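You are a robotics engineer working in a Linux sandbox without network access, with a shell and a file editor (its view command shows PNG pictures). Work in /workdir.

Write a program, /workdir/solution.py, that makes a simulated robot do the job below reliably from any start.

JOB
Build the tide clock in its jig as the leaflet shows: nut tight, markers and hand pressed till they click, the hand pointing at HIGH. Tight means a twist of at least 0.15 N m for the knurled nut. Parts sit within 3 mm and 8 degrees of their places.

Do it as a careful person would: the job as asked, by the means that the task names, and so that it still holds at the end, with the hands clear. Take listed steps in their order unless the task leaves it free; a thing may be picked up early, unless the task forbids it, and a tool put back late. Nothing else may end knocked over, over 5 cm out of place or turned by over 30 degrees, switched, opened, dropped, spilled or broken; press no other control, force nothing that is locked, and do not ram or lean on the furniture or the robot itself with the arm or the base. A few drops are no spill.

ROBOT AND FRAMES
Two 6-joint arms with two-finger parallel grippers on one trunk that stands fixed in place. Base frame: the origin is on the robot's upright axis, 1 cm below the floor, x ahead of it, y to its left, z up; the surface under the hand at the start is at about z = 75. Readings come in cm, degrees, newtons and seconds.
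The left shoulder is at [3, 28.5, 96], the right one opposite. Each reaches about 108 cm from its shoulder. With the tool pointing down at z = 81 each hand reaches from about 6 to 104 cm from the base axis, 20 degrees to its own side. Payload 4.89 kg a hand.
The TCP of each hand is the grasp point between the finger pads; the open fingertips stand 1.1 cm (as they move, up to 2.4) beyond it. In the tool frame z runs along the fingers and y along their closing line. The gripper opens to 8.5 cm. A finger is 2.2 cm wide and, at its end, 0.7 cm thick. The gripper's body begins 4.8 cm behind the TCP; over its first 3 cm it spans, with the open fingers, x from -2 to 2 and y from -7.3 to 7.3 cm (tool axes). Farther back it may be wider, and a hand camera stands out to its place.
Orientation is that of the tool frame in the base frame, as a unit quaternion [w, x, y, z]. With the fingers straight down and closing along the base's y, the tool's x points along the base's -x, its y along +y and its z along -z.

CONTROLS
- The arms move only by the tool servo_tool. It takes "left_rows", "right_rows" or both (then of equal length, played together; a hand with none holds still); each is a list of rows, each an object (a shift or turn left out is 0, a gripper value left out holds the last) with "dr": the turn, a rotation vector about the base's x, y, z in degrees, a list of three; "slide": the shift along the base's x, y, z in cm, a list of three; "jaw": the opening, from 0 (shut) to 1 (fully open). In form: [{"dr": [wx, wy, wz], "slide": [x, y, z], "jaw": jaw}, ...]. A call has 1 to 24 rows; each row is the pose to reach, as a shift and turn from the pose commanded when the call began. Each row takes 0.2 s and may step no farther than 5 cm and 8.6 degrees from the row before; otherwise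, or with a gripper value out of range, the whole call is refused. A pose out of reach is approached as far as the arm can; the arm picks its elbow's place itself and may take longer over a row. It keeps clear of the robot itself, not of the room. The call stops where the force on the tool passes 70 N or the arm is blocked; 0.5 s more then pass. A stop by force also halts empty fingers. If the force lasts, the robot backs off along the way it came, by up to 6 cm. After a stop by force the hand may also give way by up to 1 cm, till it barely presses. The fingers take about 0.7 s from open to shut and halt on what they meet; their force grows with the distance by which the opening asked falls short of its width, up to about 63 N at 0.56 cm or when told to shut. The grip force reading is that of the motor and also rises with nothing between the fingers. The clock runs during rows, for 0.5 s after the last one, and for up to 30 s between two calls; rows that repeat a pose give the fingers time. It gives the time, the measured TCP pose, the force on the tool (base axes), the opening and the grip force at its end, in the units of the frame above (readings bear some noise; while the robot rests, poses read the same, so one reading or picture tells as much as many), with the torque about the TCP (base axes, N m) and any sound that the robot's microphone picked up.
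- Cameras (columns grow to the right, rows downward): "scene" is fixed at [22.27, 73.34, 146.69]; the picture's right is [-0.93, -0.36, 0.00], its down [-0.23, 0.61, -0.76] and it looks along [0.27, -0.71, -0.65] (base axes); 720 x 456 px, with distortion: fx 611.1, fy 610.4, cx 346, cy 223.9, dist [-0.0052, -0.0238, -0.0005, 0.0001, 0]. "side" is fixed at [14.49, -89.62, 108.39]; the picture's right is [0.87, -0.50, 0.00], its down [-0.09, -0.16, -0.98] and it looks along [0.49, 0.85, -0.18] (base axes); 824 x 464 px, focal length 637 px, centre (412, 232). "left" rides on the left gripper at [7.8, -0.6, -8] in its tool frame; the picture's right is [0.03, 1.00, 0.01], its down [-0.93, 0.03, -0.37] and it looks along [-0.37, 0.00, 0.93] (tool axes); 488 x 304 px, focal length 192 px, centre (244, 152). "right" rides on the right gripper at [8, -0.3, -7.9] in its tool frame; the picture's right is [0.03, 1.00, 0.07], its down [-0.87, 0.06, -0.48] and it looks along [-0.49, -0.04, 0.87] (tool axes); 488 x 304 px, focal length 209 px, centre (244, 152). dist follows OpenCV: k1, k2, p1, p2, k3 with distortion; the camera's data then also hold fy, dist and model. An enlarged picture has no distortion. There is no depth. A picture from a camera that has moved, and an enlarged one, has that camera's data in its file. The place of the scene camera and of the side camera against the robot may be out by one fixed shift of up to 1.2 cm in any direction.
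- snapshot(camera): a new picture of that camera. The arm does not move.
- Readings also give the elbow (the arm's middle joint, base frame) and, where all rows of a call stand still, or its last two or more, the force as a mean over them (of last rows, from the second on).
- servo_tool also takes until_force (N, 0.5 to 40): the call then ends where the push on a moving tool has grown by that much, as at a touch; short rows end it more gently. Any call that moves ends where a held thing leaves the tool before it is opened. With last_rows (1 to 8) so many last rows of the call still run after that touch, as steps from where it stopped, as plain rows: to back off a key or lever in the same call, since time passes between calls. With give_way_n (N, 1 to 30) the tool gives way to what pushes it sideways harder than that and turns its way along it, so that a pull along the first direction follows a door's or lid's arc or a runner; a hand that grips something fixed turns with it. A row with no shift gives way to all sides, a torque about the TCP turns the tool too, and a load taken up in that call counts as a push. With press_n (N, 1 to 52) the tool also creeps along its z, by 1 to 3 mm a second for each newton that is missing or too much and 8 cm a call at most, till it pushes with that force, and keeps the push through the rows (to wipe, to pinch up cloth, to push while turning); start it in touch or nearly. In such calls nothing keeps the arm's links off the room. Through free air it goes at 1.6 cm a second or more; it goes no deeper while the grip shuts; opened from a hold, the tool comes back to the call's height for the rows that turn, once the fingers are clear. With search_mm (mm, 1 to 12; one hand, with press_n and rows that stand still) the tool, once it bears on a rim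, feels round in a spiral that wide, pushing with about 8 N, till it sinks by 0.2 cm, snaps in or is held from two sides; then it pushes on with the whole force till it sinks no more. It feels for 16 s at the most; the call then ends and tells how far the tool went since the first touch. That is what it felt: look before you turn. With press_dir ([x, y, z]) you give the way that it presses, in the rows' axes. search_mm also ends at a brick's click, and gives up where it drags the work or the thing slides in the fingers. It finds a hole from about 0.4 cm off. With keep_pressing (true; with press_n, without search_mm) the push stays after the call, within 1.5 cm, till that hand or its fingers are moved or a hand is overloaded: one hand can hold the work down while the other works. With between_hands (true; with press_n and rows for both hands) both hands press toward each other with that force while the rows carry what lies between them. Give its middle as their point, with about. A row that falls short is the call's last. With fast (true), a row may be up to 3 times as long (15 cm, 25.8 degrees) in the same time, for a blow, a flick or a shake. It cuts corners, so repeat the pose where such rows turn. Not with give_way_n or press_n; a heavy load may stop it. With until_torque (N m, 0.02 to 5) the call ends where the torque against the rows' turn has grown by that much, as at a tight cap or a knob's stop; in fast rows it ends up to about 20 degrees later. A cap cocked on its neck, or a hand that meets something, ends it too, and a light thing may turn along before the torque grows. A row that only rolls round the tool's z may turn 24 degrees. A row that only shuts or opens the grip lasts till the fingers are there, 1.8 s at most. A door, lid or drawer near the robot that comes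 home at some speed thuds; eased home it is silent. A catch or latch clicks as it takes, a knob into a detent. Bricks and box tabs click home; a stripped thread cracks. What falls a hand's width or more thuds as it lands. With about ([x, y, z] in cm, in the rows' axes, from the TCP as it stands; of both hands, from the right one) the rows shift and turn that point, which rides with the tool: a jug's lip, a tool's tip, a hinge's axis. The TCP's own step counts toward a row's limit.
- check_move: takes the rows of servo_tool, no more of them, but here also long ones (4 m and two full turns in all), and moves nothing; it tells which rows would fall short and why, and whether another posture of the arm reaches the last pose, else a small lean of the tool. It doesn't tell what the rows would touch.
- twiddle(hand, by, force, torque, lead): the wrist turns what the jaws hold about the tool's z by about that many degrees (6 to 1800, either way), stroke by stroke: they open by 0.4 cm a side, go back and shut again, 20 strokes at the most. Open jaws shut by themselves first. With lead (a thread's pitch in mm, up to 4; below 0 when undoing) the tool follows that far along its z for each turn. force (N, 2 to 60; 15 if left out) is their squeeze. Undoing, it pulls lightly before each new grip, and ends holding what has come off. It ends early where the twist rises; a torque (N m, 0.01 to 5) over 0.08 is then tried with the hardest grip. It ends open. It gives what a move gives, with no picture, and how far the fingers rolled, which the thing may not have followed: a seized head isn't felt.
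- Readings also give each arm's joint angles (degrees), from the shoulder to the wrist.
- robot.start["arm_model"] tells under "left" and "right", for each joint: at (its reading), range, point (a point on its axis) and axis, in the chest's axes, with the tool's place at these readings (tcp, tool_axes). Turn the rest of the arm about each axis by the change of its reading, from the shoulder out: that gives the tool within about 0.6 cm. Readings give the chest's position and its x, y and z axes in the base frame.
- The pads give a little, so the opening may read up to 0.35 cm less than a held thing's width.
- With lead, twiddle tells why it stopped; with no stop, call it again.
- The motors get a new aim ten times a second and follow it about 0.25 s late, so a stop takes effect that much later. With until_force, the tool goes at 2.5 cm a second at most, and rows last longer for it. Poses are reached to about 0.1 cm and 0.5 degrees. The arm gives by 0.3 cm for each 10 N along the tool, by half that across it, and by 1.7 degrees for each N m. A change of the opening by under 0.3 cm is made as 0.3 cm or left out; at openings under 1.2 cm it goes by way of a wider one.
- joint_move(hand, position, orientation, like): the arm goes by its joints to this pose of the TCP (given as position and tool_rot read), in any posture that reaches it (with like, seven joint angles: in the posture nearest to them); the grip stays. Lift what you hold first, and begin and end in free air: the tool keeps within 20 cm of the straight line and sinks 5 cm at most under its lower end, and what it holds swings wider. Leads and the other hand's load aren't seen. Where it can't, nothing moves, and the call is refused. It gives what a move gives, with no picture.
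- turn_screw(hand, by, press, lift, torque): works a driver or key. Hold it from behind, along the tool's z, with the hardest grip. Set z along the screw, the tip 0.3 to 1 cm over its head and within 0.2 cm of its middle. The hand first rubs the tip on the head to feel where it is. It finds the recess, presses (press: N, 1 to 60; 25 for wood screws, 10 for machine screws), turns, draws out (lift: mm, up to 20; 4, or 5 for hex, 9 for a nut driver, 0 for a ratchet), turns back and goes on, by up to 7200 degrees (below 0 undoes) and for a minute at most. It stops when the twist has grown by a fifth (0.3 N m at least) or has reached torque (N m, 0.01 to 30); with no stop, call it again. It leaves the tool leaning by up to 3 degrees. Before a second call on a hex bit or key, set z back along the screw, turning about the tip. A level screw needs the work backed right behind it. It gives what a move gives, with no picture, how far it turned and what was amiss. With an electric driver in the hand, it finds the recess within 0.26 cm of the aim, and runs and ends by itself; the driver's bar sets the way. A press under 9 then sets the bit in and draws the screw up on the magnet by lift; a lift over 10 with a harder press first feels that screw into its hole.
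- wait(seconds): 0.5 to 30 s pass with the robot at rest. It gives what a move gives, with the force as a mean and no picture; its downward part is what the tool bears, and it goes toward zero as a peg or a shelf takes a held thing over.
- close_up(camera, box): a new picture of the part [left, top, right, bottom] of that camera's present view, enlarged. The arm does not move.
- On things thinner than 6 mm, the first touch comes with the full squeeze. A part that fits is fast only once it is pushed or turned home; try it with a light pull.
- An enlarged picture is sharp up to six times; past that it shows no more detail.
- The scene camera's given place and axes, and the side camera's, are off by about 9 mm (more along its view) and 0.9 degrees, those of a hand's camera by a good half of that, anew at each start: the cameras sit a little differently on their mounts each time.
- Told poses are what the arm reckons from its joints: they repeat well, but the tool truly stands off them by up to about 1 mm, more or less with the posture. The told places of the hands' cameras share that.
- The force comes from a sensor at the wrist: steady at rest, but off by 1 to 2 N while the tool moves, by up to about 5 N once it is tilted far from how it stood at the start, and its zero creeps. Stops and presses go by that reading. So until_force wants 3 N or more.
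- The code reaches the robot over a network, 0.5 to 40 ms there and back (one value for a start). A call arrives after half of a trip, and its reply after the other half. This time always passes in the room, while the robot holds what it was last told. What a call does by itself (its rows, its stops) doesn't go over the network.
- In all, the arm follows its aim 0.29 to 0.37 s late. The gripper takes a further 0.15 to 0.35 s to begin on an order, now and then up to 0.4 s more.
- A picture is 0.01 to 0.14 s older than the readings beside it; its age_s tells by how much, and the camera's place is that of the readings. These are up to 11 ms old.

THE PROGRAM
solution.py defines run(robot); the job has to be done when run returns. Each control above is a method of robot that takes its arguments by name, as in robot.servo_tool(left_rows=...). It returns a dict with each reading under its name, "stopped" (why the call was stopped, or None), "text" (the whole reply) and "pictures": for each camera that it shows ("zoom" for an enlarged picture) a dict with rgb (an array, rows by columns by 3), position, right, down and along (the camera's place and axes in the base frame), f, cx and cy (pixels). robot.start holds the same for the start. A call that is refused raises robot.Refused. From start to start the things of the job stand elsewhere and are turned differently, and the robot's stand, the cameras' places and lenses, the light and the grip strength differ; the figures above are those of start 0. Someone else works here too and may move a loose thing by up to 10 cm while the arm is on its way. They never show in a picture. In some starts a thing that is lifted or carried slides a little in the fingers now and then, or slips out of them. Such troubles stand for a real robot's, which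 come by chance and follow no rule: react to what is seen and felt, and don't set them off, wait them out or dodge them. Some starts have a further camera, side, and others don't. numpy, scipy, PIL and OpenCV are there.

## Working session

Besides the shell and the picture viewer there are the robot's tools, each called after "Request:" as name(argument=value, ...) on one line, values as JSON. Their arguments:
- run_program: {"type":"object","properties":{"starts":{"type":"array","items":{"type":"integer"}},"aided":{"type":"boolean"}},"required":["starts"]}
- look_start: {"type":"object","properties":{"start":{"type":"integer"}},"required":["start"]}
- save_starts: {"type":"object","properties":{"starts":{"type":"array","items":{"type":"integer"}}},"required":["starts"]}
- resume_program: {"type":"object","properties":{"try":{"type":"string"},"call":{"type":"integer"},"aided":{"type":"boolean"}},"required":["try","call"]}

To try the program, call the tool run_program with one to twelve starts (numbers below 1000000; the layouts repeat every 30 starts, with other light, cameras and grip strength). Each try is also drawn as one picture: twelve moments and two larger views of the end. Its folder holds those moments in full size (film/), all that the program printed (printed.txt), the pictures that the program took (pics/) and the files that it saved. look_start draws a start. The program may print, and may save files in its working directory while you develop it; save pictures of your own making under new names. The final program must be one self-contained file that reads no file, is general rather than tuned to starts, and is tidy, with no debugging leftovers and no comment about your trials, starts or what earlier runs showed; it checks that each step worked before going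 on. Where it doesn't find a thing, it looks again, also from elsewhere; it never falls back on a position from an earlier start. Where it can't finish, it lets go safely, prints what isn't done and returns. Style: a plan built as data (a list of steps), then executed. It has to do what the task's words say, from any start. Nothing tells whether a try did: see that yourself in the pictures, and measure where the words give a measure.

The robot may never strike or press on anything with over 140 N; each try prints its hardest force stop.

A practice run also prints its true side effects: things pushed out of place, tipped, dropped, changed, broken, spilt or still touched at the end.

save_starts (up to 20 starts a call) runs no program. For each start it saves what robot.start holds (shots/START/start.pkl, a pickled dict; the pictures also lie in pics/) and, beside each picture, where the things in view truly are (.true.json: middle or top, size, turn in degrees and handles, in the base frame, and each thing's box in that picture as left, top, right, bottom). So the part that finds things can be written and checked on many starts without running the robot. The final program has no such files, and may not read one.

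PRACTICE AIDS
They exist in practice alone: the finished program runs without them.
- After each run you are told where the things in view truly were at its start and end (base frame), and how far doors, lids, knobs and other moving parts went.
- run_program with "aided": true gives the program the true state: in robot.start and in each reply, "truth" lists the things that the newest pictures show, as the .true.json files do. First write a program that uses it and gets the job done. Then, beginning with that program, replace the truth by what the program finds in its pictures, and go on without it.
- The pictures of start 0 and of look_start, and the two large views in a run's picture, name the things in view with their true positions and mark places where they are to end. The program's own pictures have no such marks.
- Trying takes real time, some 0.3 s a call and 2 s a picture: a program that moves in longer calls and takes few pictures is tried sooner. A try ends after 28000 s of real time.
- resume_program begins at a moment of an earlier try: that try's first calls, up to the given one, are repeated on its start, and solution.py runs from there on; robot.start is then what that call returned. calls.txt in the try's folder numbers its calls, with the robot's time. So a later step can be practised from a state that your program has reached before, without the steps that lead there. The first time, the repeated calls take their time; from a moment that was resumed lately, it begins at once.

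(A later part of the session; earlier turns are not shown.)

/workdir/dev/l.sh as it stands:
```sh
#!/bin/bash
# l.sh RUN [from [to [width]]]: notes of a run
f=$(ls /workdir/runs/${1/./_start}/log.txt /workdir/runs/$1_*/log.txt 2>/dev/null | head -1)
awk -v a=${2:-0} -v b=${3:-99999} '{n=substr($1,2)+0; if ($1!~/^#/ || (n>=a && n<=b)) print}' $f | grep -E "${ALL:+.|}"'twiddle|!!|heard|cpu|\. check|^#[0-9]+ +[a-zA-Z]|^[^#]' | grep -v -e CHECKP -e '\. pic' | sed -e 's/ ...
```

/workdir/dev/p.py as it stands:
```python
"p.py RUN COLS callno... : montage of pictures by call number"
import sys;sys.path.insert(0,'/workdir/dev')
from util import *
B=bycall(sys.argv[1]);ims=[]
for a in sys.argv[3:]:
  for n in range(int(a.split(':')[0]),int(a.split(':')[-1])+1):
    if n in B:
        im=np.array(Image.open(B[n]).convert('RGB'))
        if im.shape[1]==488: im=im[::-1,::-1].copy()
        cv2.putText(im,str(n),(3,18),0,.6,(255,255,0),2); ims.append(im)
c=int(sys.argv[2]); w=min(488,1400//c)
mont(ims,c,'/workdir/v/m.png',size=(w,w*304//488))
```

```bash
cd /workdir && dev/l.sh 046.110 | grep -v "stands marker" | awk '{n=substr($1,2)+0; if (n>=440 && n<=700) print}' | head -70; echo ------; dev/l.sh 046.260 | grep -v "stands marker" | tail -60
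```

```text
#445 made out marker <[ 56.22 -14.29 74.18] axis-80 tilt124.7> 0.279 [-0.73 -0.61]
#457 stands washer [ 0.03 -0.05 0. ] 0.361
#465 dial measured left <[56.2 -0.81 77.63] yaw-5.0 tilt0.1> 0.767
#476 headstand 0.809 <[ 56.03 -15.21 75.06] yaw-179.9 tilt175.8> 0.493
#476 made out marker <[ 56.12 -15.08 73.94] axis-118 tilt17.7> 0.809 [-0.67 -0.59]
#479 take green marker <[ 56.12 -15.08 73.94] axis-118 tilt17.7> right <[ 55.9 -15.71 76.67] axis74 tilt150.0> 53.855 2.939 True 26.491
#480 SETBACK press the green marker in at 5 o'clock Setback('the fingers met something beside the green marker') fit_marker set_in bring fetch take
#488 made out marker <[ 55.97 -15.32 74.56] axis72 tilt149.7> 0.576 [-0.66 -0.58]
#497 made out marker <[ 56.14 -15.39 74.26] axis79 tilt139.6> 0.446 [-0.73 -0.61]
#519 headstand 0.773 <[ 56.06 -15.23 75.05] yaw-179.9 tilt175.5> 0.482
#519 made out marker <[ 56.15 -15.09 73.96] axis-118 tilt18.8> 0.773 [-0.69 -0.59]
#525 made out marker <[ 54.14 -13.83 74.19] axis-1 tilt90.0> 0.912 [-0.76 0.04]
#528 take green marker <[ 56.15 -15.09 73.96] axis-118 tilt18.8> right <[ 56.08 -15.49 76.53] axis92 tilt135.0> 66.842 3.066 False 34.958
#529 stands green marker [0.05 0.01 0. ] 0.854
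#530 SETBACK press the green marker in at 5 o'clock Setback('the fingers met something beside the green marker') fit_marker set_in bring fetch take
#538 made out marker <[ 55.97 -15.33 74.67] axis62 tilt150.6> 0.631 [-0.65 -0.59]
#547 made out marker <[ 56.14 -15.39 74.24] axis80 tilt138.4> 0.450 [-0.73 -0.61]
#559 headstand 0.576 <[ 56.06 -15.22 75.02] yaw-179.9 tilt175.1> 0.484
#559 made out marker <[ 56.13 -14.95 73.66] axis-108 tilt19.6> 0.576 [-0.68 -0.59]
#565 headstand 0.313 <[ 56.21 -14.99 74.42] yaw-180.0 tilt178.8> 0.302
#565 made out marker <[ 56.21 -14.99 74.42] yaw-180.0 tilt178.8> 0.302 [-0.72 -0.6 ]
#581 headstand 0.700 <[ 56.03 -15.21 75.09] yaw-180.0 tilt177.6> 0.498
#581 made out marker <[ 56.1 -15.06 73.9 ] axis-110 tilt16.2> 0.700 [-0.64 -0.59]
#587 made out marker <[ 54.13 -13.79 74.21] axis-1 tilt90.0> 0.893 [-0.76 0.04]
#589 take green marker <[ 56.1 -15.06 73.9 ] axis-110 tilt16.2> right <[ 56.12 -15.1 76.66] axis55 tilt150.0> 65.431 2.998 False 47.677
#590 SETBACK press the green marker in at 5 o'clock Setback('the fingers met something beside the green marker') fit_marker set_in bring fetch take
#598 headstand 0.607 <[ 56.07 -15.23 74.99] yaw-179.9 tilt175.2> 0.478
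#598 made out marker <[ 56.13 -14.94 73.79] axis-105 tilt22.9> 0.607 [-0.64 -0.59]
#607 headstand 0.330 <[ 56.25 -14.99 74.44] yaw-180.0 tilt178.0> 0.309
#607 made out marker <[ 56.25 -14.99 74.44] yaw-180.0 tilt178.0> 0.309 [-0.72 -0.6 ]
#613 stands washer [-0.11 0.01 0. ] 0.500
#629 headstand 0.819 <[ 56.06 -15.23 75.03] yaw-180.0 tilt176.2> 0.475
#629 made out marker <[ 56.1 -15.08 73.95] axis-107 tilt18.3> 0.819 [-0.66 -0.6 ]
#635 made out marker <[ 54.17 -13.78 74.13] axis-1 tilt90.0> 0.893 [-0.76 0.05]
#637 take green marker <[ 56.1 -15.08 73.95] axis-107 tilt18.3> right <[ 56.08 -14.57 76.6 ] yaw-92.3 tilt180.0> 74.012 3.006 False 54.929
#638 stands green marker [ 0.02 -0. 0. ] 0.626
#639 SETBACK press the green marker in at 5 o'clock Setback('the fingers met something beside the green marker') fit_marker set_in bring fetch take
#647 made out marker <[ 55.96 -15.33 74.65] axis70 tilt151.3> 0.612 [-0.65 -0.58]
#656 made out marker <[ 56.32 -14.18 73.93] axis-96 tilt90.0> 0.261 [-0.7 -0.59]
#678 headstand 0.607 <[ 56.05 -15.21 74.98] yaw-180.0 tilt176.5> 0.461
#678 made out marker <[ 56.02 -15.22 73.78] yaw0.3 tilt0.0> 0.607 [-0.67 -0.59]
#684 made out marker <[ 54.12 -13.79 74.21] axis-1 tilt90.0> 0.943 [-0.77 0.04]
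#686 take green marker <[ 56.02 -15.22 73.78] yaw0.3 tilt0.0> right <[ 55.99 -15.07 76.56] axis100 tilt150.0> 98.217 2.937 False 63.329
#687 stands green marker [ 0.02 -0.09 0. ] 0.656
#688 SETBACK press the green marker in at 5 o'clock Setback('the fingers met something beside the green marker') fit_marker set_in bring fetch take
#696 made out marker <[ 55.98 -15.32 74.62] axis61 tilt150.9> 0.607 [-0.65 -0.58]
------
#1779 made out marker <[ 55.84 -14.98 74.34] axis-168 tilt55.6> 0.330 [-0.23 -0.32]
#1785 made out marker <[ 55.85 -15.15 75.08] axis-176 tilt119.1> 0.352 [-0.23 -0.3 ]
#1791 made out marker <[ 54.83 -13.91 74.34] axis33 tilt90.0> 0.966 [-0.44 0.1 ]
#1804 made out marker <[ 63.95 -16.47 74.3 ] axis-156 tilt90.0> 0.987 [-0.43 0.11]
#1817 made out marker <[ 66.73 -12.43 73.61] axis71 tilt54.8> 0.133 [ 0.17 -0.24]
#1826 made out marker <[ 63.92 -16.47 74.35] axis-156 tilt90.0> 0.996 [-0.42 0.11]
#1832 made out marker <[ 71.11 -28.45 74.34] axis116 tilt90.0> 0.992 [-0.44 0.11]
#1841 made out marker <[ 55.75 -15.22 74.63] axis8 tilt90.0> 0.444 [-0.21 -0.33]
#1847 made out marker <[ 55.78 -15.3 74.94] axis159 tilt126.9> 0.330 [-0.23 -0.32]
#1853 made out marker <[ 54.84 -13.91 74.27] axis33 tilt90.0> 0.918 [-0.44 0.1 ]
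#1862 made out marker <[ 63.93 -16.47 74.35] axis-156 tilt90.0> 0.987 [-0.42 0.11]
#1868 made out marker <[ 71.11 -28.43 74.29] axis116 tilt90.0> 1.000 [-0.43 0.11]
#1874 made out hand <[ 41.94 -30.7 73.85] yaw16.4 tilt0.0> 1.000 [ 0.96 -0.39]
#1883 made out marker <[ 55.76 -15.22 74.6 ] axis9 tilt90.0> 0.481 [-0.22 -0.32]
#1889 made out marker <[ 55.68 -15.13 74.7 ] axis8 tilt90.0> 0.386 [-0.22 -0.32]
#1895 made out marker <[ 54.82 -13.93 74.29] axis33 tilt90.0> 0.970 [-0.45 0.1 ]
#1906 made out nut <[50.35 9.83 77.72] axis66 tilt90.0> 0.342 [ 0.21 -0.27]
#1914 made out marker <[ 63.94 -16.45 74.3 ] axis-156 tilt90.0> 0.920 [-0.42 0.11]
#1920 made out nut <[67.81 4.21 74.09] axis-24 tilt90.0> 0.187 [ 0.19 -0.31]
#1934 made out marker <[ 63.97 -12.17 74.91] axis90 tilt64.9> 0.224 [ 0.2 -0.28]
#1940 made out marker <[ 66.08 -11.07 75.24] axis-147 tilt63.1> 0.209 [ 0.19 -0.27]
#1940 SETBACK press the green marker in at 5 o'clock Setback('no green marker was found') fit_marker set_in bring fetch seek
#1954 made out marker <[ 55.72 -15.14 74.74] axis1 tilt99.4> 0.470 [-0.22 -0.32]
#1960 made out marker <[ 55.76 -15.3 74.96] axis158 tilt130.6> 0.359 [-0.23 -0.3 ]
#1985 made out marker <[ 54.83 -13.92 74.31] axis33 tilt90.0> 0.933 [-0.45 0.1 ]
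#1994 made out marker <[ 55.94 -15.23 74.91] axis179 tilt108.3> 0.332 [-0.23 -0.32]
#2000 made out marker <[ 55.48 -14.59 74.6 ] axis96 tilt90.0> 0.345 [-0.22 -0.32]
#2006 made out marker <[ 54.86 -13.89 74.25] axis33 tilt90.0> 0.943 [-0.45 0.1 ]
#2015 made out marker <[ 63.94 -16.46 74.29] axis-156 tilt90.0> 0.991 [-0.42 0.11]
#2021 made out marker <[ 71.12 -28.46 74.34] axis116 tilt90.0> 0.984 [-0.44 0.11]
#2030 made out marker <[ 55.86 -15.25 74.81] axis175 tilt90.0> 0.238 [-0.24 -0.33]
#2036 made out marker <[ 55.65 -15.17 74.8 ] axis7 tilt90.0> 0.358 [-0.21 -0.31]
#2042 made out marker <[ 54.83 -13.9 74.27] axis33 tilt90.0> 0.951 [-0.45 0.1 ]
#2055 made out marker <[ 63.94 -16.47 74.3 ] axis-156 tilt90.0> 0.987 [-0.42 0.11]
#2068 made out hand <[ 65.65 -12.09 78.97] axis124 tilt90.0> 0.186 [ 0.17 -0.25]
#2076 made out marker <[34.57 38.85 73.92] axis-94 tilt90.0> 0.160 [-0.21 0.1 ]
#2087 made out marker <[ 63.93 -16.46 74.31] axis-156 tilt90.0> 0.974 [-0.42 0.11]
#2093 made out marker <[ 71.11 -28.45 74.3 ] axis116 tilt90.0> 1.000 [-0.43 0.11]
#2102 made out marker <[ 55.74 -15.15 74.67] axis4 tilt90.0> 0.438 [-0.22 -0.32]
#2108 made out marker <[ 55.68 -15.1 74.69] axis7 tilt90.0> 0.381 [-0.21 -0.32]
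#2114 made out marker <[ 54.82 -13.9 74.33] axis33 tilt90.0> 0.963 [-0.44 0.1 ]
#2123 made out marker <[ 63.93 -16.46 74.32] axis-156 tilt90.0> 0.991 [-0.42 0.11]
#2129 made out marker <[ 71.11 -28.48 74.35] axis116 tilt90.0> 0.975 [-0.43 0.11]
#2135 made out hand <[ 41.96 -30.7 73.85] yaw16.4 tilt0.0> 1.000 [ 0.97 -0.39]
#2144 made out marker <[ 55.74 -15.25 74.61] axis9 tilt90.0> 0.502 [-0.22 -0.32]
#2150 made out marker <[ 55.76 -15.31 75.03] axis160 tilt124.8> 0.346 [-0.23 -0.31]
#2156 made out marker <[ 54.83 -13.9 74.3 ] axis33 tilt90.0> 0.970 [-0.45 0.1 ]
#2167 made out nut <[50.42 9.8 77.7 ] axis68 tilt90.0> 0.350 [ 0.21 -0.27]
#2175 made out marker <[ 63.93 -16.46 74.34] axis-156 tilt90.0> 0.982 [-0.43 0.11]
#2181 made out nut <[67.84 4.21 74.82] axis-19 tilt90.0> 0.267 [ 0.19 -0.31]
#2195 made out marker <[ 66.9 -13.21 74.08] axis-4 tilt90.0> 0.197 [ 0.17 -0.26]
#2201 made out marker <[ 63.59 -12.24 75.16] axis133 tilt61.1> 0.194 [ 0.2 -0.28]
#2201 SETBACK press the green marker in at 5 o'clock Setback('no green marker was found') fit_marker set_in bring fetch seek
#2201 Traceback (most recent call last):
 File "solution.py", line 2585, in run
 persist(b,step)
 ~~~~~~~^^^^^^^^
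 File "solution.py", line 2497, in persist
 raise Setback("could not " + step.title)
<run_path>.Setback: could not press the green marker in at 5 o'clock
```

```bash
cd /workdir && cat src/35_parts* src/50_survey*
```

```text
# ---------------------------------------------------------------- finding the small parts


class Spot:
    """Something small on the bench; it has a name once it has been made out."""

    def __init__(self, p, shade, strength, name=None):
        self.p, self.tint, self.strength = p, shade, strength
        self.name, self.seat, self.vain_looks = name, None, 0

    def doubt(self, name):
        """How unlikely it is to be the part of this name; a marker may show by its stem alone."""
        if self.name:
            return -1.0 if self.name == name else np.inf
        off = unlikeness(self.tint, name)
        if "marker" in name:
            off = min(off, 0.9 + unlikeness(self.tint, "stem"))
        return off + 8 * max(0.0, 0.36 - self.strength) + 0.7 * self.vain_looks


class Part:
    """A part of the kit; while it is held across `width`, `grip` is its pose in the tool's frame.

    `down` is the way it was lifted from, in the same frame. Once it is on the way to its `seat`,
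    `clicks` is the count of those heard until then.
    """

    def __init__(self, kind, pose, colour=None):
        self.kind, self.pose, self.colour = kind, pose, colour
        self.grip = self.width = self.down = self.seat = self.clicks = None
        self.fitted = False

    @property
    def name(self):
        return " ".join(filter(None, (self.colour, self.kind)))

    @property
    def middle(self):
        return self.pose.world(MIDDLES[self.kind])


def marker_outline(view, pose):
    head, stem = silhouette(view, pose, [HEAD, STEM], 3.0)
    if pose.local(view.camera.p)[2] < 0:
        stem = path_edge(view, pose, hull_of(view, pose, STEM), 3.0)
    return [head, stem]


def head_outline(view, pose):
    return silhouette(view, pose, [HEAD], 3.0)


def nut_outline(view, pose):
    top = NUT_THICK - 0.03 if pose.local(view.camera.p)[2] > 0 else 0.03
    return silhouette(view, pose, [NUT], 9.0) + [path_edge(view, pose, ring(radius, top), 3.0)
                                                 for radius in (HOLE - 0.02, NUT_RADIUS - 0.02)]


def washer_outline(view, pose):
    return [path_edge(view, pose, ring(radius, WASHER_THICK - 0.03), 3.0) for radius in (HOLE, WASHER_RADIUS)]


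def hand_outline(view, pose):
    return silhouette(view, pose, BODIES["hand"], 3.0)


def hub_outline(view, pose):
    return silhouette(view, pose, BODIES["hand"], 2.0)[:1]


def movement_outline(view, pose):
    ahead, _, above = pose.local(view.camera.p)
    upturned_side = [CASE[np.argsort(CASE @ pose.R[2])[4:]]] * int(pose.tilt > 60)
    return (silhouette(view, pose, [CASE, HANGER, THREAD])[:1] + silhouette(view, pose, upturned_side, 3.0)
            + silhouette(view, pose, [HANGER, THREAD] + [CASE] * int(ahead < CASE_HALF), 3.0)[:1]
            + silhouette(view, pose, [THREAD, SPINDLE] + [CASE] * int(above < CASE_HEIGHT))[:2])


OUTLINES = {"marker": marker_outline, "nut": nut_outline, "washer": washer_outline, "hand": hand_outline,
            "movement": movement_outline}


def fit_part(views, kind, pose, spread, reaches, outline=None):
    """Flat parts show best as they are; those with deep shadows show best by their hue."""
    layer = "hues" if kind in ("marker", "movement") else "smooth"
    is_round = kind in ("marker", "nut", "washer") or outline is hub_outline
    return fit(views, pose, outline or OUTLINES[kind], spread, reaches, layer, is_round)


def black_patch(view, near):
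    """The outline, in pixels, of the largest patch that is as black as an upper face of the movement's case."""
    black = (norm(tint(view.smooth) - view.white - CASE_TINT, axis=-1) < 0.125) & (view.smooth.mean(-1) < 90)
    black = disc_mean(black * np.float32(view.hidden == 0), round(0.4 * view.pixels_per_cm(near))) > 0.45
    patches = cv2.findContours(black.astype(np.uint8), cv2.RETR_EXTERNAL, cv2.CHAIN_APPROX_NONE)[0]
    return max(patches, key=cv2.contourArea)[:, 0] if patches else view.project(near[None])


def case_postures(views, near, scale):
    """The poses in which the movement may be lying, however it has fallen."""
    patches = [black_patch(view, near) for view in views]
    top = meeting_point(views, [view.on_plane(patch.mean(0), near) for view, patch in zip(views, patches)])
    rims = [view.on_plane(patch, top) @ [1, 1j, 0] for view, patch in zip(views, patches)]
    yaw = np.angle(sum(((rim - np.roll(rim, 20)) ** 4).sum() for rim in rims), True) / 4
    for side, tilt, spin in itertools.product(range(0, 360, 90), (8, 25, 50, 90, 131), range(0, 360, 90)):
        R = turn(Z * (yaw + side)) @ turn(Y * tilt) @ turn(Z * spin)
        upper = MIDDLES["movement"] + R[2] / (2 * np.abs(R[2]) / np.ptp(CASE, axis=0)).sum()
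        if R[2, 0] > -0.9:
            yield Pose(top - scale * R @ upper, R, scale)


def make_out_movement(views, guess):
    """The movement's pose near a level guess, and the share of its outline that is seen."""
    level = locate(views, quarter_turns(guess), movement_outline, 1.2, "hues")
    if level[1] > 0.8:
        return level
    coarse, spread = [view.reduced(2) for view in views], (0.5, 0.5, 0.5, 10, 10, 10, 0)
    fits = [fit_part(coarse, "movement", pose, spread, (10, 7, 5, 3, 2))
            for pose in (level[0], *case_postures(views, guess.world(CASE_HEIGHT * Z), guess.s))]
    pose, _ = max(fits, key=lambda found: found[1] * evidence(coarse, found[0], movement_outline, "hues"))
    leaning = fit_part(views, "movement", pose, spread, (8, 5, 3, 2))
    note("   level, leaning", level, leaning)
    return leaning if leaning[1] > level[1] + 0.05 else level


def disc_mean(image, radius):
    disc = cv2.getStructuringElement(cv2.MORPH_ELLIPSE, (2 * radius + 1, 2 * radius + 1))
    return cv2.filter2D(image, -1, disc / disc.sum())


def spots_in(view, middle, half):
    """The patches of a small part's size that differ from their surroundings, on the level of a point."""
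    cell = 0.1
    steps = np.arange(-half - 2.0, half + 2.0, cell)
    image, valid = view.flat(Pose(middle), steps, steps)
    core, fine = (np.dstack([tint(mean) - view.white, 0.3 * np.log(mean.mean(-1) + 4)]).astype(np.float32)
                  for mean in (disc_mean(image, 7), disc_mean(image, 2)))
    around = ring(15, 0, 12)[:, :2].round().astype(int)
    gaps = [norm(core - np.roll(fine, shift, (0, 1)), axis=-1) for shift in around]
    rough = cv2.GaussianBlur(np.sort(gaps, 0)[1:5].mean(0), (0, 0), 2.5)
    inner = ndimage.minimum_filter(valid, 21) & (np.abs(steps) < half) & (np.abs(steps) < half)[:, None]
    nearby = np.argwhere(np.ones((13, 13))) - 6
    spots = []
    peaks = (rough == ndimage.maximum_filter(rough, 15)) & (rough > 0.1)
    peaks[len(steps) // 2, len(steps) // 2] = True
    for peak in np.argwhere(peaks & inner):
        centres = (peak + nearby)[:, None, ::-1]
        outside = view.sample(centres + around, fine)
        inside = np.array([view.sample(centres + ring(radius, 0, 8)[:, :2], fine) for radius in (4.2, 7.2)])
        gaps = np.sort(norm(inside[:, :, :, None] - outside[:, None], axis=-1), -1)[..., 1:5].mean(-1)
        strength = np.sort(gaps, -1)[..., :3].mean(-1)
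        which, best = np.unravel_index(strength.argmax(), strength.shape)
        if strength.max() > 0.14:
            weights = np.maximum(strength[which] - 0.85 * strength.max(), 0)
            place = steps[0] + cell * (peak + np.average(nearby, 0, weights))
            spots.append(Spot(middle + [*place, 0], np.median(inside[which, best, :, :2], 0), strength.max()))
    return [spot for spot in spots
            if not any(same_spot(spot, other) and other.strength > spot.strength for other in spots)]


def same_spot(one, other, within=1.3):
    return norm((one.p - other.p)[:2]) < within and norm(one.tint - other.tint) < 0.25 + 0.45 * norm(one.tint)


def unlikeness(shade, name):
    """How far a tint is from that of a part; strong colours vary more, and mostly in depth."""
    usual = chroma(TINTS[name])
    off = (chroma(shade) - usual) * np.exp(-1j * np.angle(usual))
    leeway = np.where(off.real > 0, 0.4, 0.8) if abs(usual) > 0.2 else 1.0
    return np.hypot(leeway * off.real, off.imag) / (0.15 + 0.2 * abs(usual))


def marker_colour(shade):
    return min((name for name in TINTS if "marker" in name), key=lambda name: unlikeness(shade, name)).split()[0]


def tint_at(view, points):
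    return tint(view.sample(view.project(points)).mean(0)) - view.white


def hub_and_tip(view, spot):
    """Where the slim thing of a spot's hue is thickest, and its far end, both on the spot's level."""
    cell = 0.06
    steps = np.arange(-8.0, 8.0, cell)
    image, valid = view.flat(Pose(spot.p), steps, steps)
    colour = chroma(tint(image) - view.white)
    red = ndimage.binary_fill_holes((np.abs(np.angle(colour / chroma(spot.tint), True)) < 11) & (np.abs(colour) > 0.42))
    depth = cell * ndimage.distance_transform_edt(red & valid)
    depth *= ~ndimage.maximum_filter(depth > 1.2, round(3.0 / cell))
    labels, offsets = ndimage.label(depth, np.ones((3, 3)))[0].ravel(), box(steps, steps, (0,))
    own = labels == labels[np.argmin(norm(offsets, axis=1) + 99 * (depth.ravel() < 0.35))]
    hub = np.median(offsets[own & (depth.ravel() >= 0.9 * depth.ravel()[own].max())], 0)
    return spot.p + hub, spot.p + offsets[own][norm(offsets[own] - hub, axis=1).argmax()]


def hand_postures(views, spot, scale):
    """The poses in which the clock's hand may be lying at a spot."""
    hubs, tips = np.swapaxes([hub_and_tip(view, spot) for view in views], 0, 1)
    middle, longest = meeting_point(views, hubs), norm(tips - hubs, axis=1).argmax()
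    pointer = POINTER[-4:].mean(0) - MIDDLES["hand"]
    for roll, drop in itertools.product(range(0, 360, 45), (0.0, 0.8)):
        level = middle + turn(X * roll) @ pointer - drop * Z
        way = views[longest].on_plane(views[longest].project(tips[longest]), level) - middle
        R = turn(Z * heading(way)) @ turn(X * roll)
        R = swing(R @ pointer, way) @ R
        yield Pose(middle - scale * R @ MIDDLES["hand"], R, scale)


def postures(piece, views, spot, scale):
    """The poses in which a part may be lying, of which this piece shows as the spot."""
    if piece == "hand":
        return hand_postures(views, spot, scale)
    tilts = {"nut": (0, 90), "washer": (0,)}.get(piece, (0, 65, 90, 120, 180))
    turns = [turn(Z * yaw) @ turn(Y * tilt) for tilt in tilts for yaw in range(0, 360, 30 if tilt % 180 else 360)]
    return [Pose(spot.p - scale * R @ MIDDLES.get(piece, -Z * STEM_LENGTH / 2), R, scale) for R in turns]


def head_colour(view, pose):
    uv = view.project(pose.world(ring(0.6, 0.6, 16)))
    if pose.local(view.camera.p)[2] < 0:
        uv = uv[np.argsort(depth_in(view, pose, STEM, uv))[:8]]
    return marker_colour(tint(view.sample(uv).mean(0)) - view.white)


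def footing(floors, kind, pose):
    """How well a part at this pose rests on the surface below it: 1 at the best, 0 where it would be sunk in."""
    gap = pose.world(BODIES[kind][0])[:, 2].min() - floors.top(pose.world(MIDDLES[kind]) + 0.8 * Z)
    return np.interp(gap, (-1.0, -0.45, 0.45, 0.9), (0.0, 1.0, 1.0, 0.88))


def make_out(views, spot, floors, scale):
    """The small part that a spot turns out to be in close views, or None."""
    sightings = [min((seen for seen in spots_in(view, spot.p, 1.8) if same_spot(spot, seen, 2.5)), default=spot,
                     key=lambda seen: norm(seen.p - spot.p) - 3 * seen.strength) for view in views]
    if all(seen is spot for seen in sightings):
        spot.strength = min(spot.strength, 0.2)
    places, shades = zip(*((seen.p, seen.tint) for seen in sightings))
    seen = Spot(meeting_point(views, places), np.mean(shades, 0), spot.strength)
    coarse = [view.reduced(max(1, round(view.pixels_per_cm(seen.p) / 20))) for view in views]
    spread, fits = (0.3, 0.3, 0.3, 15, 15, 15, 0), []
    for piece in {name.split()[-1] for name in TINTS if unlikeness(seen.tint, name) < 1.5}:
        kind = "marker" if piece == "stem" else piece
        for guess in postures(piece, views, seen, scale):
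            pose, share = fit_part(coarse, kind, guess, spread, (5, 3, 2))
            score = evidence(coarse, pose, OUTLINES[kind], "hues") * share ** 0.5 * footing(floors, kind, pose)
            fits.append((score, kind, pose))
    if not fits:
        return None
    _, kind, pose = max(fits, key=lambda found: found[0])
    pose, share = fit_part(views, kind, pose, spread, (5, 3, 2))
    lean = pose.tilt - 90 * round(pose.tilt / 90)
    level = pose.turned_about(MIDDLES[kind], turn(unit(np.cross(pose.axis, Z)) * lean) @ pose.R)
    level, level_share = fit_part(views, kind, level, (0.2, 0.2, 0.2, 0, 0, 5, 0), (6, 4, 3, 2))
    if abs(lean) < 20 and level_share > share - (0.15 if abs(lean) < 9 else 0.06):
        pose, share = level, level_share
    if kind == "marker" and pose.tilt < 30:
        headstand = fit_part(views, kind, pose.turned_about(MIDDLES[kind], DOWN), spread, (8, 5, 3, 2))
        note("headstand", share, *headstand)
        pose, share = headstand if headstand[1] > 0.85 * share else (pose, share)
    note("made out", kind, pose, share, seen.tint)
    if share < 0.64 - 0.07 * spot.vain_looks:
        return None
    return Part(kind, pose, head_colour(views[0], pose) if kind == "marker" else None)


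# ---------------------------------------------------------------- taking stock

OUTLOOKS = ((56, 27), (78, 30), (40, 30), (58, -5), (58, 50), (58, -35))
CALIBRATION = ((32, 0, 0), (22, 70, 30), (22, -70, 30), (15, 0, 12))  # distance, hand's yaw, slant of the view
PATCHES = ((-12, -20), (10, -24), (0, -42), (-14, 18), (8, 18), (0, 0))  # of the bench, from the jig


def find_dial(bench, arm):
    """Looks over the bench for the dial; returns the first sighting of its holes."""
    for x, y in OUTLOOKS:
        view = bench.look(arm, np.array([x, y, bench.table + 4.0]), 54, 44, Z - 0.2 * X, 0.0)
        for height in (4.7, 1.2):
            dial = spot_dial([view], bench.table + height)
            if dial:
                near = arm.picture(dial.p, 28)
                dial, sureness = orient_dial([near], spot_dial([near], dial.p[2]) or dial)
                sightings = sight_dial(near, dial)
                note("dial", dial, sureness, len(sightings))
                if sureness > 0.25 and sightings:
                    nearer = bench.scale / dial.s if arm.calibrated else 1.0
                    bench.dial = Pose(near.camera.p + nearer * (dial.p - near.camera.p), dial.R, nearer * dial.s)
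                    return sightings
    raise Setback("the dial was not found")


def sight_dial(view, dial):
    """The holes that a picture shows, with their pixels."""
    rough, _ = snap(view, dial, dial_outline, 1.6, "darkness")
    pose, share = fit([view], rough, dial_outline, (1, 1, 3, 2, 2, 3, 0), (5, 3, 2, 2), "darkness")
    uv = view.project(pose.world(DIAL_HOLES))
    shown = view.shows(uv)
    return [(view, DIAL_HOLES[shown], uv[shown])] if share > 0.5 and shown.sum() > 6 else []


def calibrate(bench, arm, sightings):
    """Finds how the camera sits on the hand, and the dial's pose and size, from views far and near."""
    for distance, yaw, slant in CALIBRATION:
        yaw += heading(bench.dial.p - arm.shoulder) / 2
        view = bench.look(arm, bench.dial.p, distance, 20, turn(Z * yaw) @ turn(-slant * Y) @ Z, yaw)
        sightings = sightings + sight_dial(view, bench.dial)
        if sightings:
            bench.dial, _ = solve_mount(sightings, bench.dial)
    if len(sightings) < 4:
        raise Setback("the %s camera lost sight of the dial" % arm.side)
    bench.dial, unrest = solve_mount(sightings, bench.dial, feel_dial(bench, arm))
    views = [sighting[0] for sighting in sightings]
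    bench.dial, _ = orient_dial(views, bench.dial)
    arm.white += np.median([tint_at(view, bench.dial.world(ring(5.8))) for view in views], 0)
    note("calibrated", arm.side, len(sightings), arm.mount, bench.dial, unrest, _, arm.white)
    if unrest > 0.2:
        raise Setback("the %s camera's views of the dial do not agree" % arm.side)
    bench.dial = arm.dial = Pose(bench.dial.p, turn(Z * bench.dial.yaw), bench.dial.s)
    bench.scale, arm.calibrated = bench.dial.s, True


def feel_dial(bench, arm):
    point = bench.dial.p + 3.4 * unit((arm.shoulder - bench.dial.p) * [1, 1, 0])
    point[2] = bench.touch(arm, point)
    arm.shift(4 * Z)
    return point


def spot_jig(bench, arm):
    """The rough pose of the jig, which faces the worker and is told from other boards by its pocket and screws."""
    top, scale = bench.table + JIG_THICK, bench.dial.s
    for step in ((0, -22), (0, 22), (-20, -10), (20, -10)):
        view = bench.look(arm, np.r_[bench.dial.p[:2] + step, top], 54, 44, Z - 0.2 * X, 0.0)
        for board in spot_slabs(view, top, [JIG_HALF * scale] * 2, True):
            jig, share = locate([view], quarter_turns(Pose(board.p, board.R, scale)), jig_outline, 2.5)
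            note("jig?", jig, share)
            if share > 0.65:
                return min(quarter_turns(jig), key=lambda pose: abs(pose.yaw))
    raise Setback("the jig was not found")


def from_two_sides(bench, arm, point, distance, size, spread=0.4):
    """Two views of a point, from either side of the arm's way to it."""
    ahead = unit((point - arm.shoulder) * [1, 1, 0])
    above, aside = Z - 0.2 * ahead, spread * np.cross(Z, ahead)
    first = bench.look(arm, point, distance, size, above + aside)
    return [first, bench.look(arm, point, distance, size, above - aside, shun=first.camera.p - point)]


def close_views(bench, point, *framing):
    """The same by the handier arm, or None where it cannot get there."""
    try:
        return from_two_sides(bench, arm_for(bench, point), point, *framing)
    except NoWay:
        return None


def find_jig(bench, arm):
    views = from_two_sides(bench, arm, bench.jig.p, 30, 30)
    jig, share = locate(views, [bench.jig], jig_outline, 3.0)
    note("jig", jig, share)
    if share < 0.7:
        raise Setback("the jig could not be measured")
    bench.jig, bench.table = jig, jig.p[2] - JIG_THICK * jig.s


def behind_jig(bench):
    """Where an easel would stand if it were set close behind the jig."""
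    foot = bench.jig.world([JIG_HALF + 1.5, 0, -JIG_THICK])
    return Pose(foot, bench.jig.R @ turn(-LEAFLET_LEAN * Y))


def find_leaflet(bench, arm):
    guess = behind_jig(bench).shifted(bench.jig.R @ (2.5 * X))
    views = [bench.look(arm, guess.world([13, 0, 0]), 45, 44, bench.jig.R @ [-0.8, side, 0.8]) for side in (0.3, -0.3)]
    pose, share = fit_leaflet(views, guess)
    note("leaflet", bench.jig.holding(pose), share)
    if share < 0.6:
        raise Setback("the leaflet was not found")
    bench.leaflet = pose


def read_leaflet(bench, arm):
    """The marker steps in their order, each a list of (hour, colour)."""
    view = bench.look(arm, bench.leaflet.world(PLAN_MIDDLE), 36, 10, bench.jig.R @ [-0.8, 0.1, 0.9])
    sheet, _ = snap(view, bench.leaflet, plan_outline, 1.2, "darkness")
    sheet, share = fit([view], sheet, plan_outline, (0.5, 0.5, 0.5, 1, 1, 1, 0), (4, 2), "darkness")
    paper = tint_at(view, sheet.world(PLAN_MIDDLE + box((-2, 0, 2), (-4.4, 4.4), (0,))))
    shades = [tint_at(view, sheet.world(PLAN_MIDDLE + dot + ring(0.08, 0, 8))) - paper
              for dot in HOURS * PLAN_RING / DIAL_RING]
    colours = [marker_colour(shade) for shade in shades]
    view = bench.look(arm, bench.leaflet.world(np.mean(ICONS, (0, 1))), 38, 24, bench.jig.R @ [-0.8, 0.0, 0.8])
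    if not view.shows(view.project(bench.leaflet.world(np.vstack(ICONS)))).all():
        raise Setback("the leaflet is partly hidden")
    icons = [{marker_colour(tint_at(view, bench.leaflet.world(icon + ring(0.2, 0, 8))) - paper) for icon in panel}
             for panel in ICONS]
    note("leaflet reads", share, colours, icons, np.array(shades).ravel())
    step_of = {colour: next((k for k, panel in enumerate(icons) if colour in panel), None) for colour in colours}
    if share < 0.6 or None in step_of.values() or sorted(map(colours.count, step_of)) != [1, 1, 2, 4, 4]:
        raise Setback("the leaflet could not be read")
    return [[(hour, colour) for hour, colour in enumerate(colours) if step_of[colour] == k] for k in range(len(icons))]


def take_stock(bench):
    """Finds the dial, the jig and the leaflet, and returns the leaflet's marker steps."""
    arm = bench.left
    for each in bench.rig.arms:
        each.shift(Z * max(0.0, 112.0 - each.pose.p[2]))
    bench.park(bench.right)
    sightings = find_dial(bench, arm)
    bench.pedestal = bench.dial
    bench.jig = spot_jig(bench, arm)
    bench.leaflet = behind_jig(bench)
    calibrate(bench, arm, sightings)
    bench.pedestal = bench.dial
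    find_jig(bench, arm)
    find_leaflet(bench, arm)
    return read_leaflet(bench, arm)


def use(bench, arm):
    """Lets one arm work alone, by its own measure of the dial."""
    bench.park(bench.left if arm is bench.right else bench.right)
    bench.arm = arm
    if not arm.calibrated:
        calibrate(bench, arm, sight_dial(bench.look(arm, bench.dial.p, 48, 24, Z - 0.2 * X), bench.dial))
    elif not arm.dial:
        measure_dial(bench, arm)
    bench.dial = arm.dial


def arm_for(bench, point):
    """The arm at work, or else the other one where it is ready and a point lies beyond the jig on its side."""
    other = bench.left if bench.arm is bench.right else bench.right
    if other.calibrated and other.sign * (point - bench.jig.p)[1] > JIG_HALF:
        use(bench, other)
    return bench.arm


def measure_dial(bench, arm):
    pose, share = fit_dial_face(from_two_sides(bench, arm, bench.dial.p, 22, 21), bench.dial)
    note("dial measured", arm.side, pose, share)
    if share < 0.5:
        raise Setback("the dial is not where it was")
    bench.dial = arm.dial = pose if pose.tilt > 0.7 else Pose(pose.p, turn(Z * pose.yaw), pose.s)


def patches(bench, near):
    """Views of the bench with their middles, patch by patch outward from a point, from above and then aslant."""
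    points = sorted((bench.ground.world([x, y, 1.0]) for x, y in PATCHES), key=lambda point: norm(point - near))
    for slant in ([-0.1, 0, 1], [-0.4, -0.45, 1], [-0.3, 0.45, 1]):
        for point in points:
            try:
                yield bench.look(arm_for(bench, point), point, 36, 32, bench.jig.R @ slant, bench.jig.yaw), point
            except NoWay:
                continue


def examine_slab(bench, slab):
    """The movement, if a black slab turns out to be it in close views."""
    top = slab.p + Z * (0.3 + JIG_THICK * (np.abs(bench.jig.local(slab.p)).max() < JIG_HALF))
    for _ in range(2):
        views = bench.spans(top) and close_views(bench, top, 22, 13)
        if not views:
            break
        pose, share = make_out_movement(views, Pose(top - 1.5 * Z, slab.R, bench.scale))
        note("movement", pose, share)
        if share < 0.42 or norm(pose.world(1.5 * Z) - top) < 2.2:
            return Part("movement", pose) if share > 0.57 else None
        top = pose.world(1.5 * Z)
    return None


def find_movement(bench):
    """Looks over the bench for the movement, lying flat or else standing on an edge."""
    half, handled = CASE_HALF * bench.scale + 0.1, bench.last_seen is not None
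    flat, on_edge = (1.2, (half, half)), (5.5, (half, 1.0))
    near, bench.last_seen = bench.last_seen if handled else bench.jig.world([-15, 15, 0]), None
    for count, (view, _) in enumerate(patches(bench, near)):
        for height, halves in (flat, on_edge) if handled or count >= len(PATCHES) else (flat,):
            for slab in spot_slabs(view, bench.table + height, halves, False):
                part = examine_slab(bench, slab)
                if part:
                    bench.parts = [part]
                    return part
    raise Setback("the movement was not found")


def find_rack(bench, arm):
    scale, top = bench.scale, bench.table + RACK_THICK * bench.scale
    middle = (RACK_DEEP + TRAY_END) / 2
    for x, y in ((-2, -24), (-12, -24), (-12, 0)):
        view = bench.look(arm, bench.jig.world([x, y, 0]), 38, 36, Z - 0.1 * X, bench.jig.yaw)
        view.hide(bench.jig.world(np.vstack([JIG_BOARD, *JIG_FITTINGS])))
        for board in spot_slabs(view, top - 0.4, scale * np.array([RACK_DEEP - middle, RACK_WIDE]), True):
            guesses = [Pose(pose.world([-middle, 0, 0.4]), pose.R, scale) for pose in quarter_turns(board)]
            rack, share = locate(from_two_sides(bench, arm, board.p, 28, 28), guesses, rack_outline, 2.5)
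            note("rack", rack, share, rack.p[2] - top)
            if share > 0.75:
                bench.rack = rack
                return
    raise Setback("the rack was not found")


def note_spots(bench, view, middle):
    """Brings the list of small things up to date for all that a view shows."""
    known = [(bench.leaflet, SHEET)] + [bench.scrap_tray] * bool(bench.scrap_tray)
    known += [(part.pose, body) for part in bench.parts for body in BODIES[part.kind]
              if body is not CASE and body is not HANGER]
    seats = [Part("marker", Pose(bench.rack.world(hole), None, bench.scale)) for hole in RACK_HOLES]
    seats.append(Part("washer", Pose(bench.rack.world(WASHER_POST), None, bench.scale)))
    ground, fresh = Obstacles(bench.floors()), []
    for spot in spots_in(view, middle, 30):
        uv = view.project(spot.p)
        if any(depth_in(view, *thing, uv) > 0 for thing in known) or not bench.spans(spot.p):
            continue
        seat = min(seats, key=lambda seat: norm(view.on_plane(uv, seat.middle) - seat.middle))
        if norm(view.on_plane(uv, seat.middle) - seat.middle) < 0.7:
            if not any(other.seat is seat for other in fresh) and stands_there(view, seat):
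                seat.colour = head_colour(view, seat.pose) if seat.kind == "marker" else None
                spot.p, spot.seat, spot.name = seat.middle, seat, seat.name
            else:
                spot.vain_looks = 1
        if not spot.seat:
            spot.p = view.on_plane(uv, Z * (ground.top(spot.p + 8 * Z) + 0.8))
            spot.vain_looks = max(old.vain_looks for old in bench.spots + [spot] if same_spot(spot, old, 0.7))
        fresh.append(spot)
    bench.spots = fresh + [old for old in bench.spots if not view.shows(view.project(old.p + ring(2.0, 0, 8))).all()
                           and all(norm((old.p - new.p)[:2]) > 1.3 for new in fresh)]


def stands_there(view, part, least=0.6):
    """Whether a picture shows at least this share of the part's outline at its pose."""
    outline = head_outline if part.kind == "marker" else None
    reach = max(3, round(0.2 * view.pixels_per_cm(part.pose.p)))
    pose, share = fit_part([view], part.kind, part.pose, (0.1, 0.1, 0, 0, 0, 0, 0), (reach, 3, 2), outline)
    note("stands", part.name, pose.p - part.pose.p, share)
    return share > least and norm(pose.p - part.pose.p) < 0.35


def strike_off(bench, part):
    """Drops the spots that a part accounts for, but not a close neighbour of another colour."""
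    body = Obstacles([(part.pose, body) for body in BODIES[part.kind]])
    strangers = [spot for spot in bench.loose_spots()
                 if min(unlikeness(spot.tint, part.name), unlikeness(spot.tint, "stem")) > 1.5]
    bench.spots = [spot for spot in bench.spots if body.distance(spot.p[None])[0] > (0.2 if spot in strangers else 0.7)]


def seek(bench, name):
    """Finds a loose part by name, looking over more and more of the bench and at ever less likely spots.

    One that lies on the dial comes first, for it is in the way.
    """
    near, bench.last_seen = bench.rack.p if bench.last_seen is None else bench.last_seen, None
    for count, patch in enumerate(itertools.chain([None], patches(bench, near))):
        if patch:
            note_spots(bench, *patch)
        for _ in range(3):
            likely = [spot for spot in bench.spots if spot.doubt(name) < 1.1 + 0.08 * count]
            if not likely:
                break
            spot = min(likely, key=lambda spot: (spot.p[2] < bench.dial.p[2], spot.doubt(name)))
            part = spot.seat or examine(bench, spot)
            if not part:
                gone, spot.name, spot.vain_looks = spot.name, None, spot.vain_looks + 1
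                if gone:
                    break
                continue
            strike_off(bench, part)
            if part.name == name:
                bench.parts.append(part)
                return part
            bench.spots.append(Spot(part.middle, np.array(TINTS[part.name]), 1.0, part.name))
    bench.spots = []
    raise Setback("no %s was found" % name)


def examine(bench, spot):
    """The loose part that a spot turns out to be, or None."""
    size = 12 if unlikeness(spot.tint, "hand") < 1.1 else 7
    views = close_views(bench, spot.p, 19, size, (0.35, -0.55, 0.25)[spot.vain_looks % 3])
    part = views and make_out(views, spot, Obstacles(bench.floors()), bench.scale)
    return part if part and all(norm(part.middle - other.middle) > 0.6 for other in bench.parts) else None


def look_over_parts(bench):
    use(bench, bench.right)
    find_rack(bench, bench.right)
    views = list(itertools.islice(patches(bench, bench.ground.world(-50 * Y)), 3))
    outermost = views[0][0].reduced(2)
    outermost.hide(bench.rack.world(np.vstack([RACK_BLOCK + Z, TRAY])))
    bench.scrap_tray = spot_scrap_tray(outermost, bench.ground)
    note("scrap", bench.scrap_tray and (bench.jig.holding(bench.scrap_tray[0]), np.ptp(bench.scrap_tray[1], axis=0)))
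    for view, point in views:
        note_spots(bench, view, point)
```

```bash
cd /workdir && python dev/p.py 046.110 4 470:490 && cp v/m.png v/m110.png && python dev/p.py 046.260 4 1835:1853 && cp v/m.png v/m260.png; cat dev/mv.py; cat src/15_shapes*
```

```text
"sets of close views of the movement from logs"
import re,glob,sys;sys.path.insert(0,'/workdir/dev')
from util import *
G={'note':lambda *a:None}
exec(''.join(open(f).read() for f in sorted(glob.glob('/workdir/src/*.py'))),G);globals().update({k:v for k,v in G.items() if k[0]!='_'})
Pose.__repr__=lambda s:f"<{s.p} "+(f"axis{heading(s.axis):.0f}" if 12<s.tilt<168 else f"yaw{s.yaw:.1f}")+f" tilt{s.tilt:.1f}>"
np.set_printoptions(precision=2,suppress=True,linewidth=200)
arr=lambda s:np.array([float(x) for x in s.split()])
import pickle,io
def ck(run,tag):
    class U(pickle.Unpickler):
        def persistent_load(s,k): return None if k=='robot' else G[k]
        def find_class(s,m,n): return Exception if n=='Refused' else super().find_class(m,n)
    return U(open(glob.glob(f'{rundir(run)}/ck_*_{tag}.pkl')[0],'rb')).load()['bench']
def cases(run,limit=99):
    b=ck(run,0);B=bycall(run);out=[];cal={}
    for l in open(rundir(run)+'/log.txt'):
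        m=re.match(r'#(\d+) calibrated (\w+) \d+ \[(.*?)\].*\[(.*?)\]$',l)
        if m: cal[m[2]]=(arr(m[3]),arr(m[4]))
        m=re.match(r'#(\d+)   . pic (\w+)',l)
        if m: side=m[2]
        m=re.match(r'#(\d+) movement <\[(.*?)\] (?:yaw|axis)(\S+) tilt\S+> (\S+)',l)
        if m and len(out)<limit:
            ks=[k for k in B if k<=int(m[1])][-2:]
            out.append((int(m[1]),[View(lp(B[k]),*cal[side]) for k in ks],Pose(arr(m[2]),turn(Z*float(m[3])),b.scale),float(m[4])))
    return b,out
# ---------------------------------------------------------------- the kit's shapes
# In cm at size factor 1. The x axis points to HIGH, the z axis up.

DIAL_HALF, DIAL_THICK, DIAL_RING, HOLE = 9.0, 1.2, 6.9, 0.445      # from the middle of its face
HOURS = ring(DIAL_RING, 0.0, 12) * [1, -1, 1]                       # clockwise from HIGH
DIAL_HOLES = np.vstack([HOURS, np.zeros(3)])
DIAL_BODY = box((-DIAL_HALF, DIAL_HALF), (-DIAL_HALF, DIAL_HALF), (-DIAL_THICK, 0))
PEDESTAL = lathe((7.5, -6), (7.5, -DIAL_THICK))

JIG_HALF, JIG_THICK = 10.84, 1.15                                   # from the middle of its board's top
POCKET_INNER, POCKET_OUTER, POCKET_HEIGHT, POCKET_GAP = 2.9, 3.79, 0.57, 1.1
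JIG_BOARD = box((-JIG_HALF, JIG_HALF), (-JIG_HALF, JIG_HALF), (-JIG_THICK, 0))
JIG_SCREWS = box((-9.81, 9.81), (-9.81, 9.81), (0,))
JIG_POSTS = box((-7.2, 7.2), (-7.2, 7.2), (0,))
JIG_PINS = np.vstack([box((-9.5, 9.5), (-6.83, 6.83), (0,)), box((-6.83, 6.83), (-9.5, 9.5), (0,))])
JIG_FITTINGS = ([box((-POCKET_OUTER, POCKET_OUTER), (-POCKET_OUTER, POCKET_OUTER), (0, POCKET_HEIGHT))]
                + [lathe((0.85, 0), (0.85, 1.6)) + post for post in JIG_POSTS]
                + [lathe((0.42, 0), (0.42, 2.9)) + pin for pin in JIG_PINS])

RACK_DEEP, RACK_WIDE, RACK_THICK = 6.8, 8.8, 1.6                    # from the middle of its block's top
TRAY_END, TRAY_TOP = -12.5, -1.2
RACK_HOLES = box((-4.6, 0, 4.6), (-6.6, -2.2, 2.2, 6.6), (0,))
WASHER_POST = np.array([-10.0, 6.2, -0.2])
RACK_BLOCK = box((-RACK_DEEP, RACK_DEEP), (-RACK_WIDE, RACK_WIDE), (-RACK_THICK, 0))
TRAY = box((TRAY_END, 0), (-RACK_WIDE, RACK_WIDE), (-RACK_THICK, TRAY_TOP))
PEG = [lathe((0.6, -1), (0.6, 0)) + WASHER_POST, lathe((0.3, 0), (0.3, 0.5)) + WASHER_POST]

CASE_HALF, CASE_HEIGHT, THREAD_TOP, SPINDLE_TOP = 2.8, 1.6, 3.9, 4.87  # from the middle of its foot
CASE = box((-2.77, 2.77), (-2.77, 2.77), (0, 1.55))                 # less its rounded edges
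HANGER = box((CASE_HALF, 5.2), (-0.9, 0.9), (0.2, 0.42))
THREAD = lathe((0.4, CASE_HEIGHT), (0.4, THREAD_TOP - 0.17), (0.28, THREAD_TOP))
SPINDLE = lathe((0.2, THREAD_TOP), (0.2, SPINDLE_TOP - 0.06), (0.14, SPINDLE_TOP))

WASHER_RADIUS, WASHER_THICK = 1.01, 0.18
WASHER = lathe((WASHER_RADIUS, 0), (WASHER_RADIUS, WASHER_THICK))
NUT_RADIUS, NUT_THICK = 1.1, 0.8
NUT = lathe((NUT_RADIUS - 0.05, 0), (NUT_RADIUS, 0.07), (NUT_RADIUS, NUT_THICK - 0.07), (NUT_RADIUS - 0.05, NUT_THICK))

HEAD_RADIUS, HEAD_HEIGHT, STEM_RADIUS, STEM_LENGTH = 0.85, 1.4, 0.4, 0.95  # from under its head
HEAD = lathe((HEAD_RADIUS, 0), (HEAD_RADIUS, 0.87), (0.7, 1.24), (0.31, HEAD_HEIGHT))
STEM = lathe((STEM_RADIUS, 0), (STEM_RADIUS, 0.09 - STEM_LENGTH), (0.31, -STEM_LENGTH))

HUB_RADIUS, HUB_HEIGHT = 0.7, 1.37                                  # from the middle of its hub's foot
HUB = lathe((HUB_RADIUS, 0), (HUB_RADIUS, 1.05), (0.41, 1.3), (0.05, HUB_HEIGHT))
POINTER = np.vstack([box((0.5,), (-0.35, 0.35), (0, 0.13)), box((5.2,), (-0.115, 0.115), (0, 0.13))])
TAIL = np.vstack([box((-0.5,), (-0.3, 0.3), (0, 0.13)), box((-2.0,), (-0.5, 0.5), (0, 0.13))])

BODIES = {"movement": [CASE, HANGER, THREAD, SPINDLE], "dial": [DIAL_BODY], "washer": [WASHER],
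          "nut": [NUT], "marker": [HEAD, STEM], "hand": [HUB, POINTER, TAIL]}
MIDDLES = {"movement": Z * 0.8, "washer": Z * 0.1, "nut": Z * 0.45, "marker": Z * 0.6, "hand": Z * 0.6}
LUMP = lathe((1.1, -1), (1.1, 1))                                   # a loose thing not yet made out

TOLD_TABLE = 75.0
TOP = box((20, 200), (-200, 200), (-50, 0))
TRUNK = box((-20, 15), (-56, 56), (80, 96))
KEEP_OUT = [box((36, 90), (-150, 150), (-5, 120)),                  # from the jig: the wall
            box((-40, 40), (-150, -56), (-5, 18))]                  # and the neighbour's work
NEIGHBOURS_EASEL = np.array([10.0, -68.0, -1.0])
SCRAP_HEIGHT = 2.4

LEAFLET_LEAN = 60.0                                                 # from the middle of its foot, x up the sheet
EASEL = box((0, 31), (-21.2, 21.2), (-12, 0))
SHEET = np.array([[0.8, -21, 0], [30.8, -21, 0], [30.8, 21, 0], [0.8, 21, 0]])
PLAN_MIDDLE, PLAN_HALF, PLAN_RING = np.array([5.3, -12.6, 0]), 3.43, 2.2   # its view from above
ICONS = [box((18.15,), right + np.array([0, 2.75, 5.5]), (0,)) for right in (1.0, -9.1, -19.1)]  # of the marker steps

TINTS = {"blue marker": (-0.45, 0.68), "aqua marker": (-0.58, 0.05), "green marker": (-0.74, -0.54),
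         "white marker": (0.0, 0.0), "brown marker": (0.52, -0.52), "washer": (0.0, 0.05), "nut": (0.3, -1.0),
         "hand": (1.25, -0.08), "stem": (0.2, -0.55)}
CASE_TINT = (0.04, 0.03)
```

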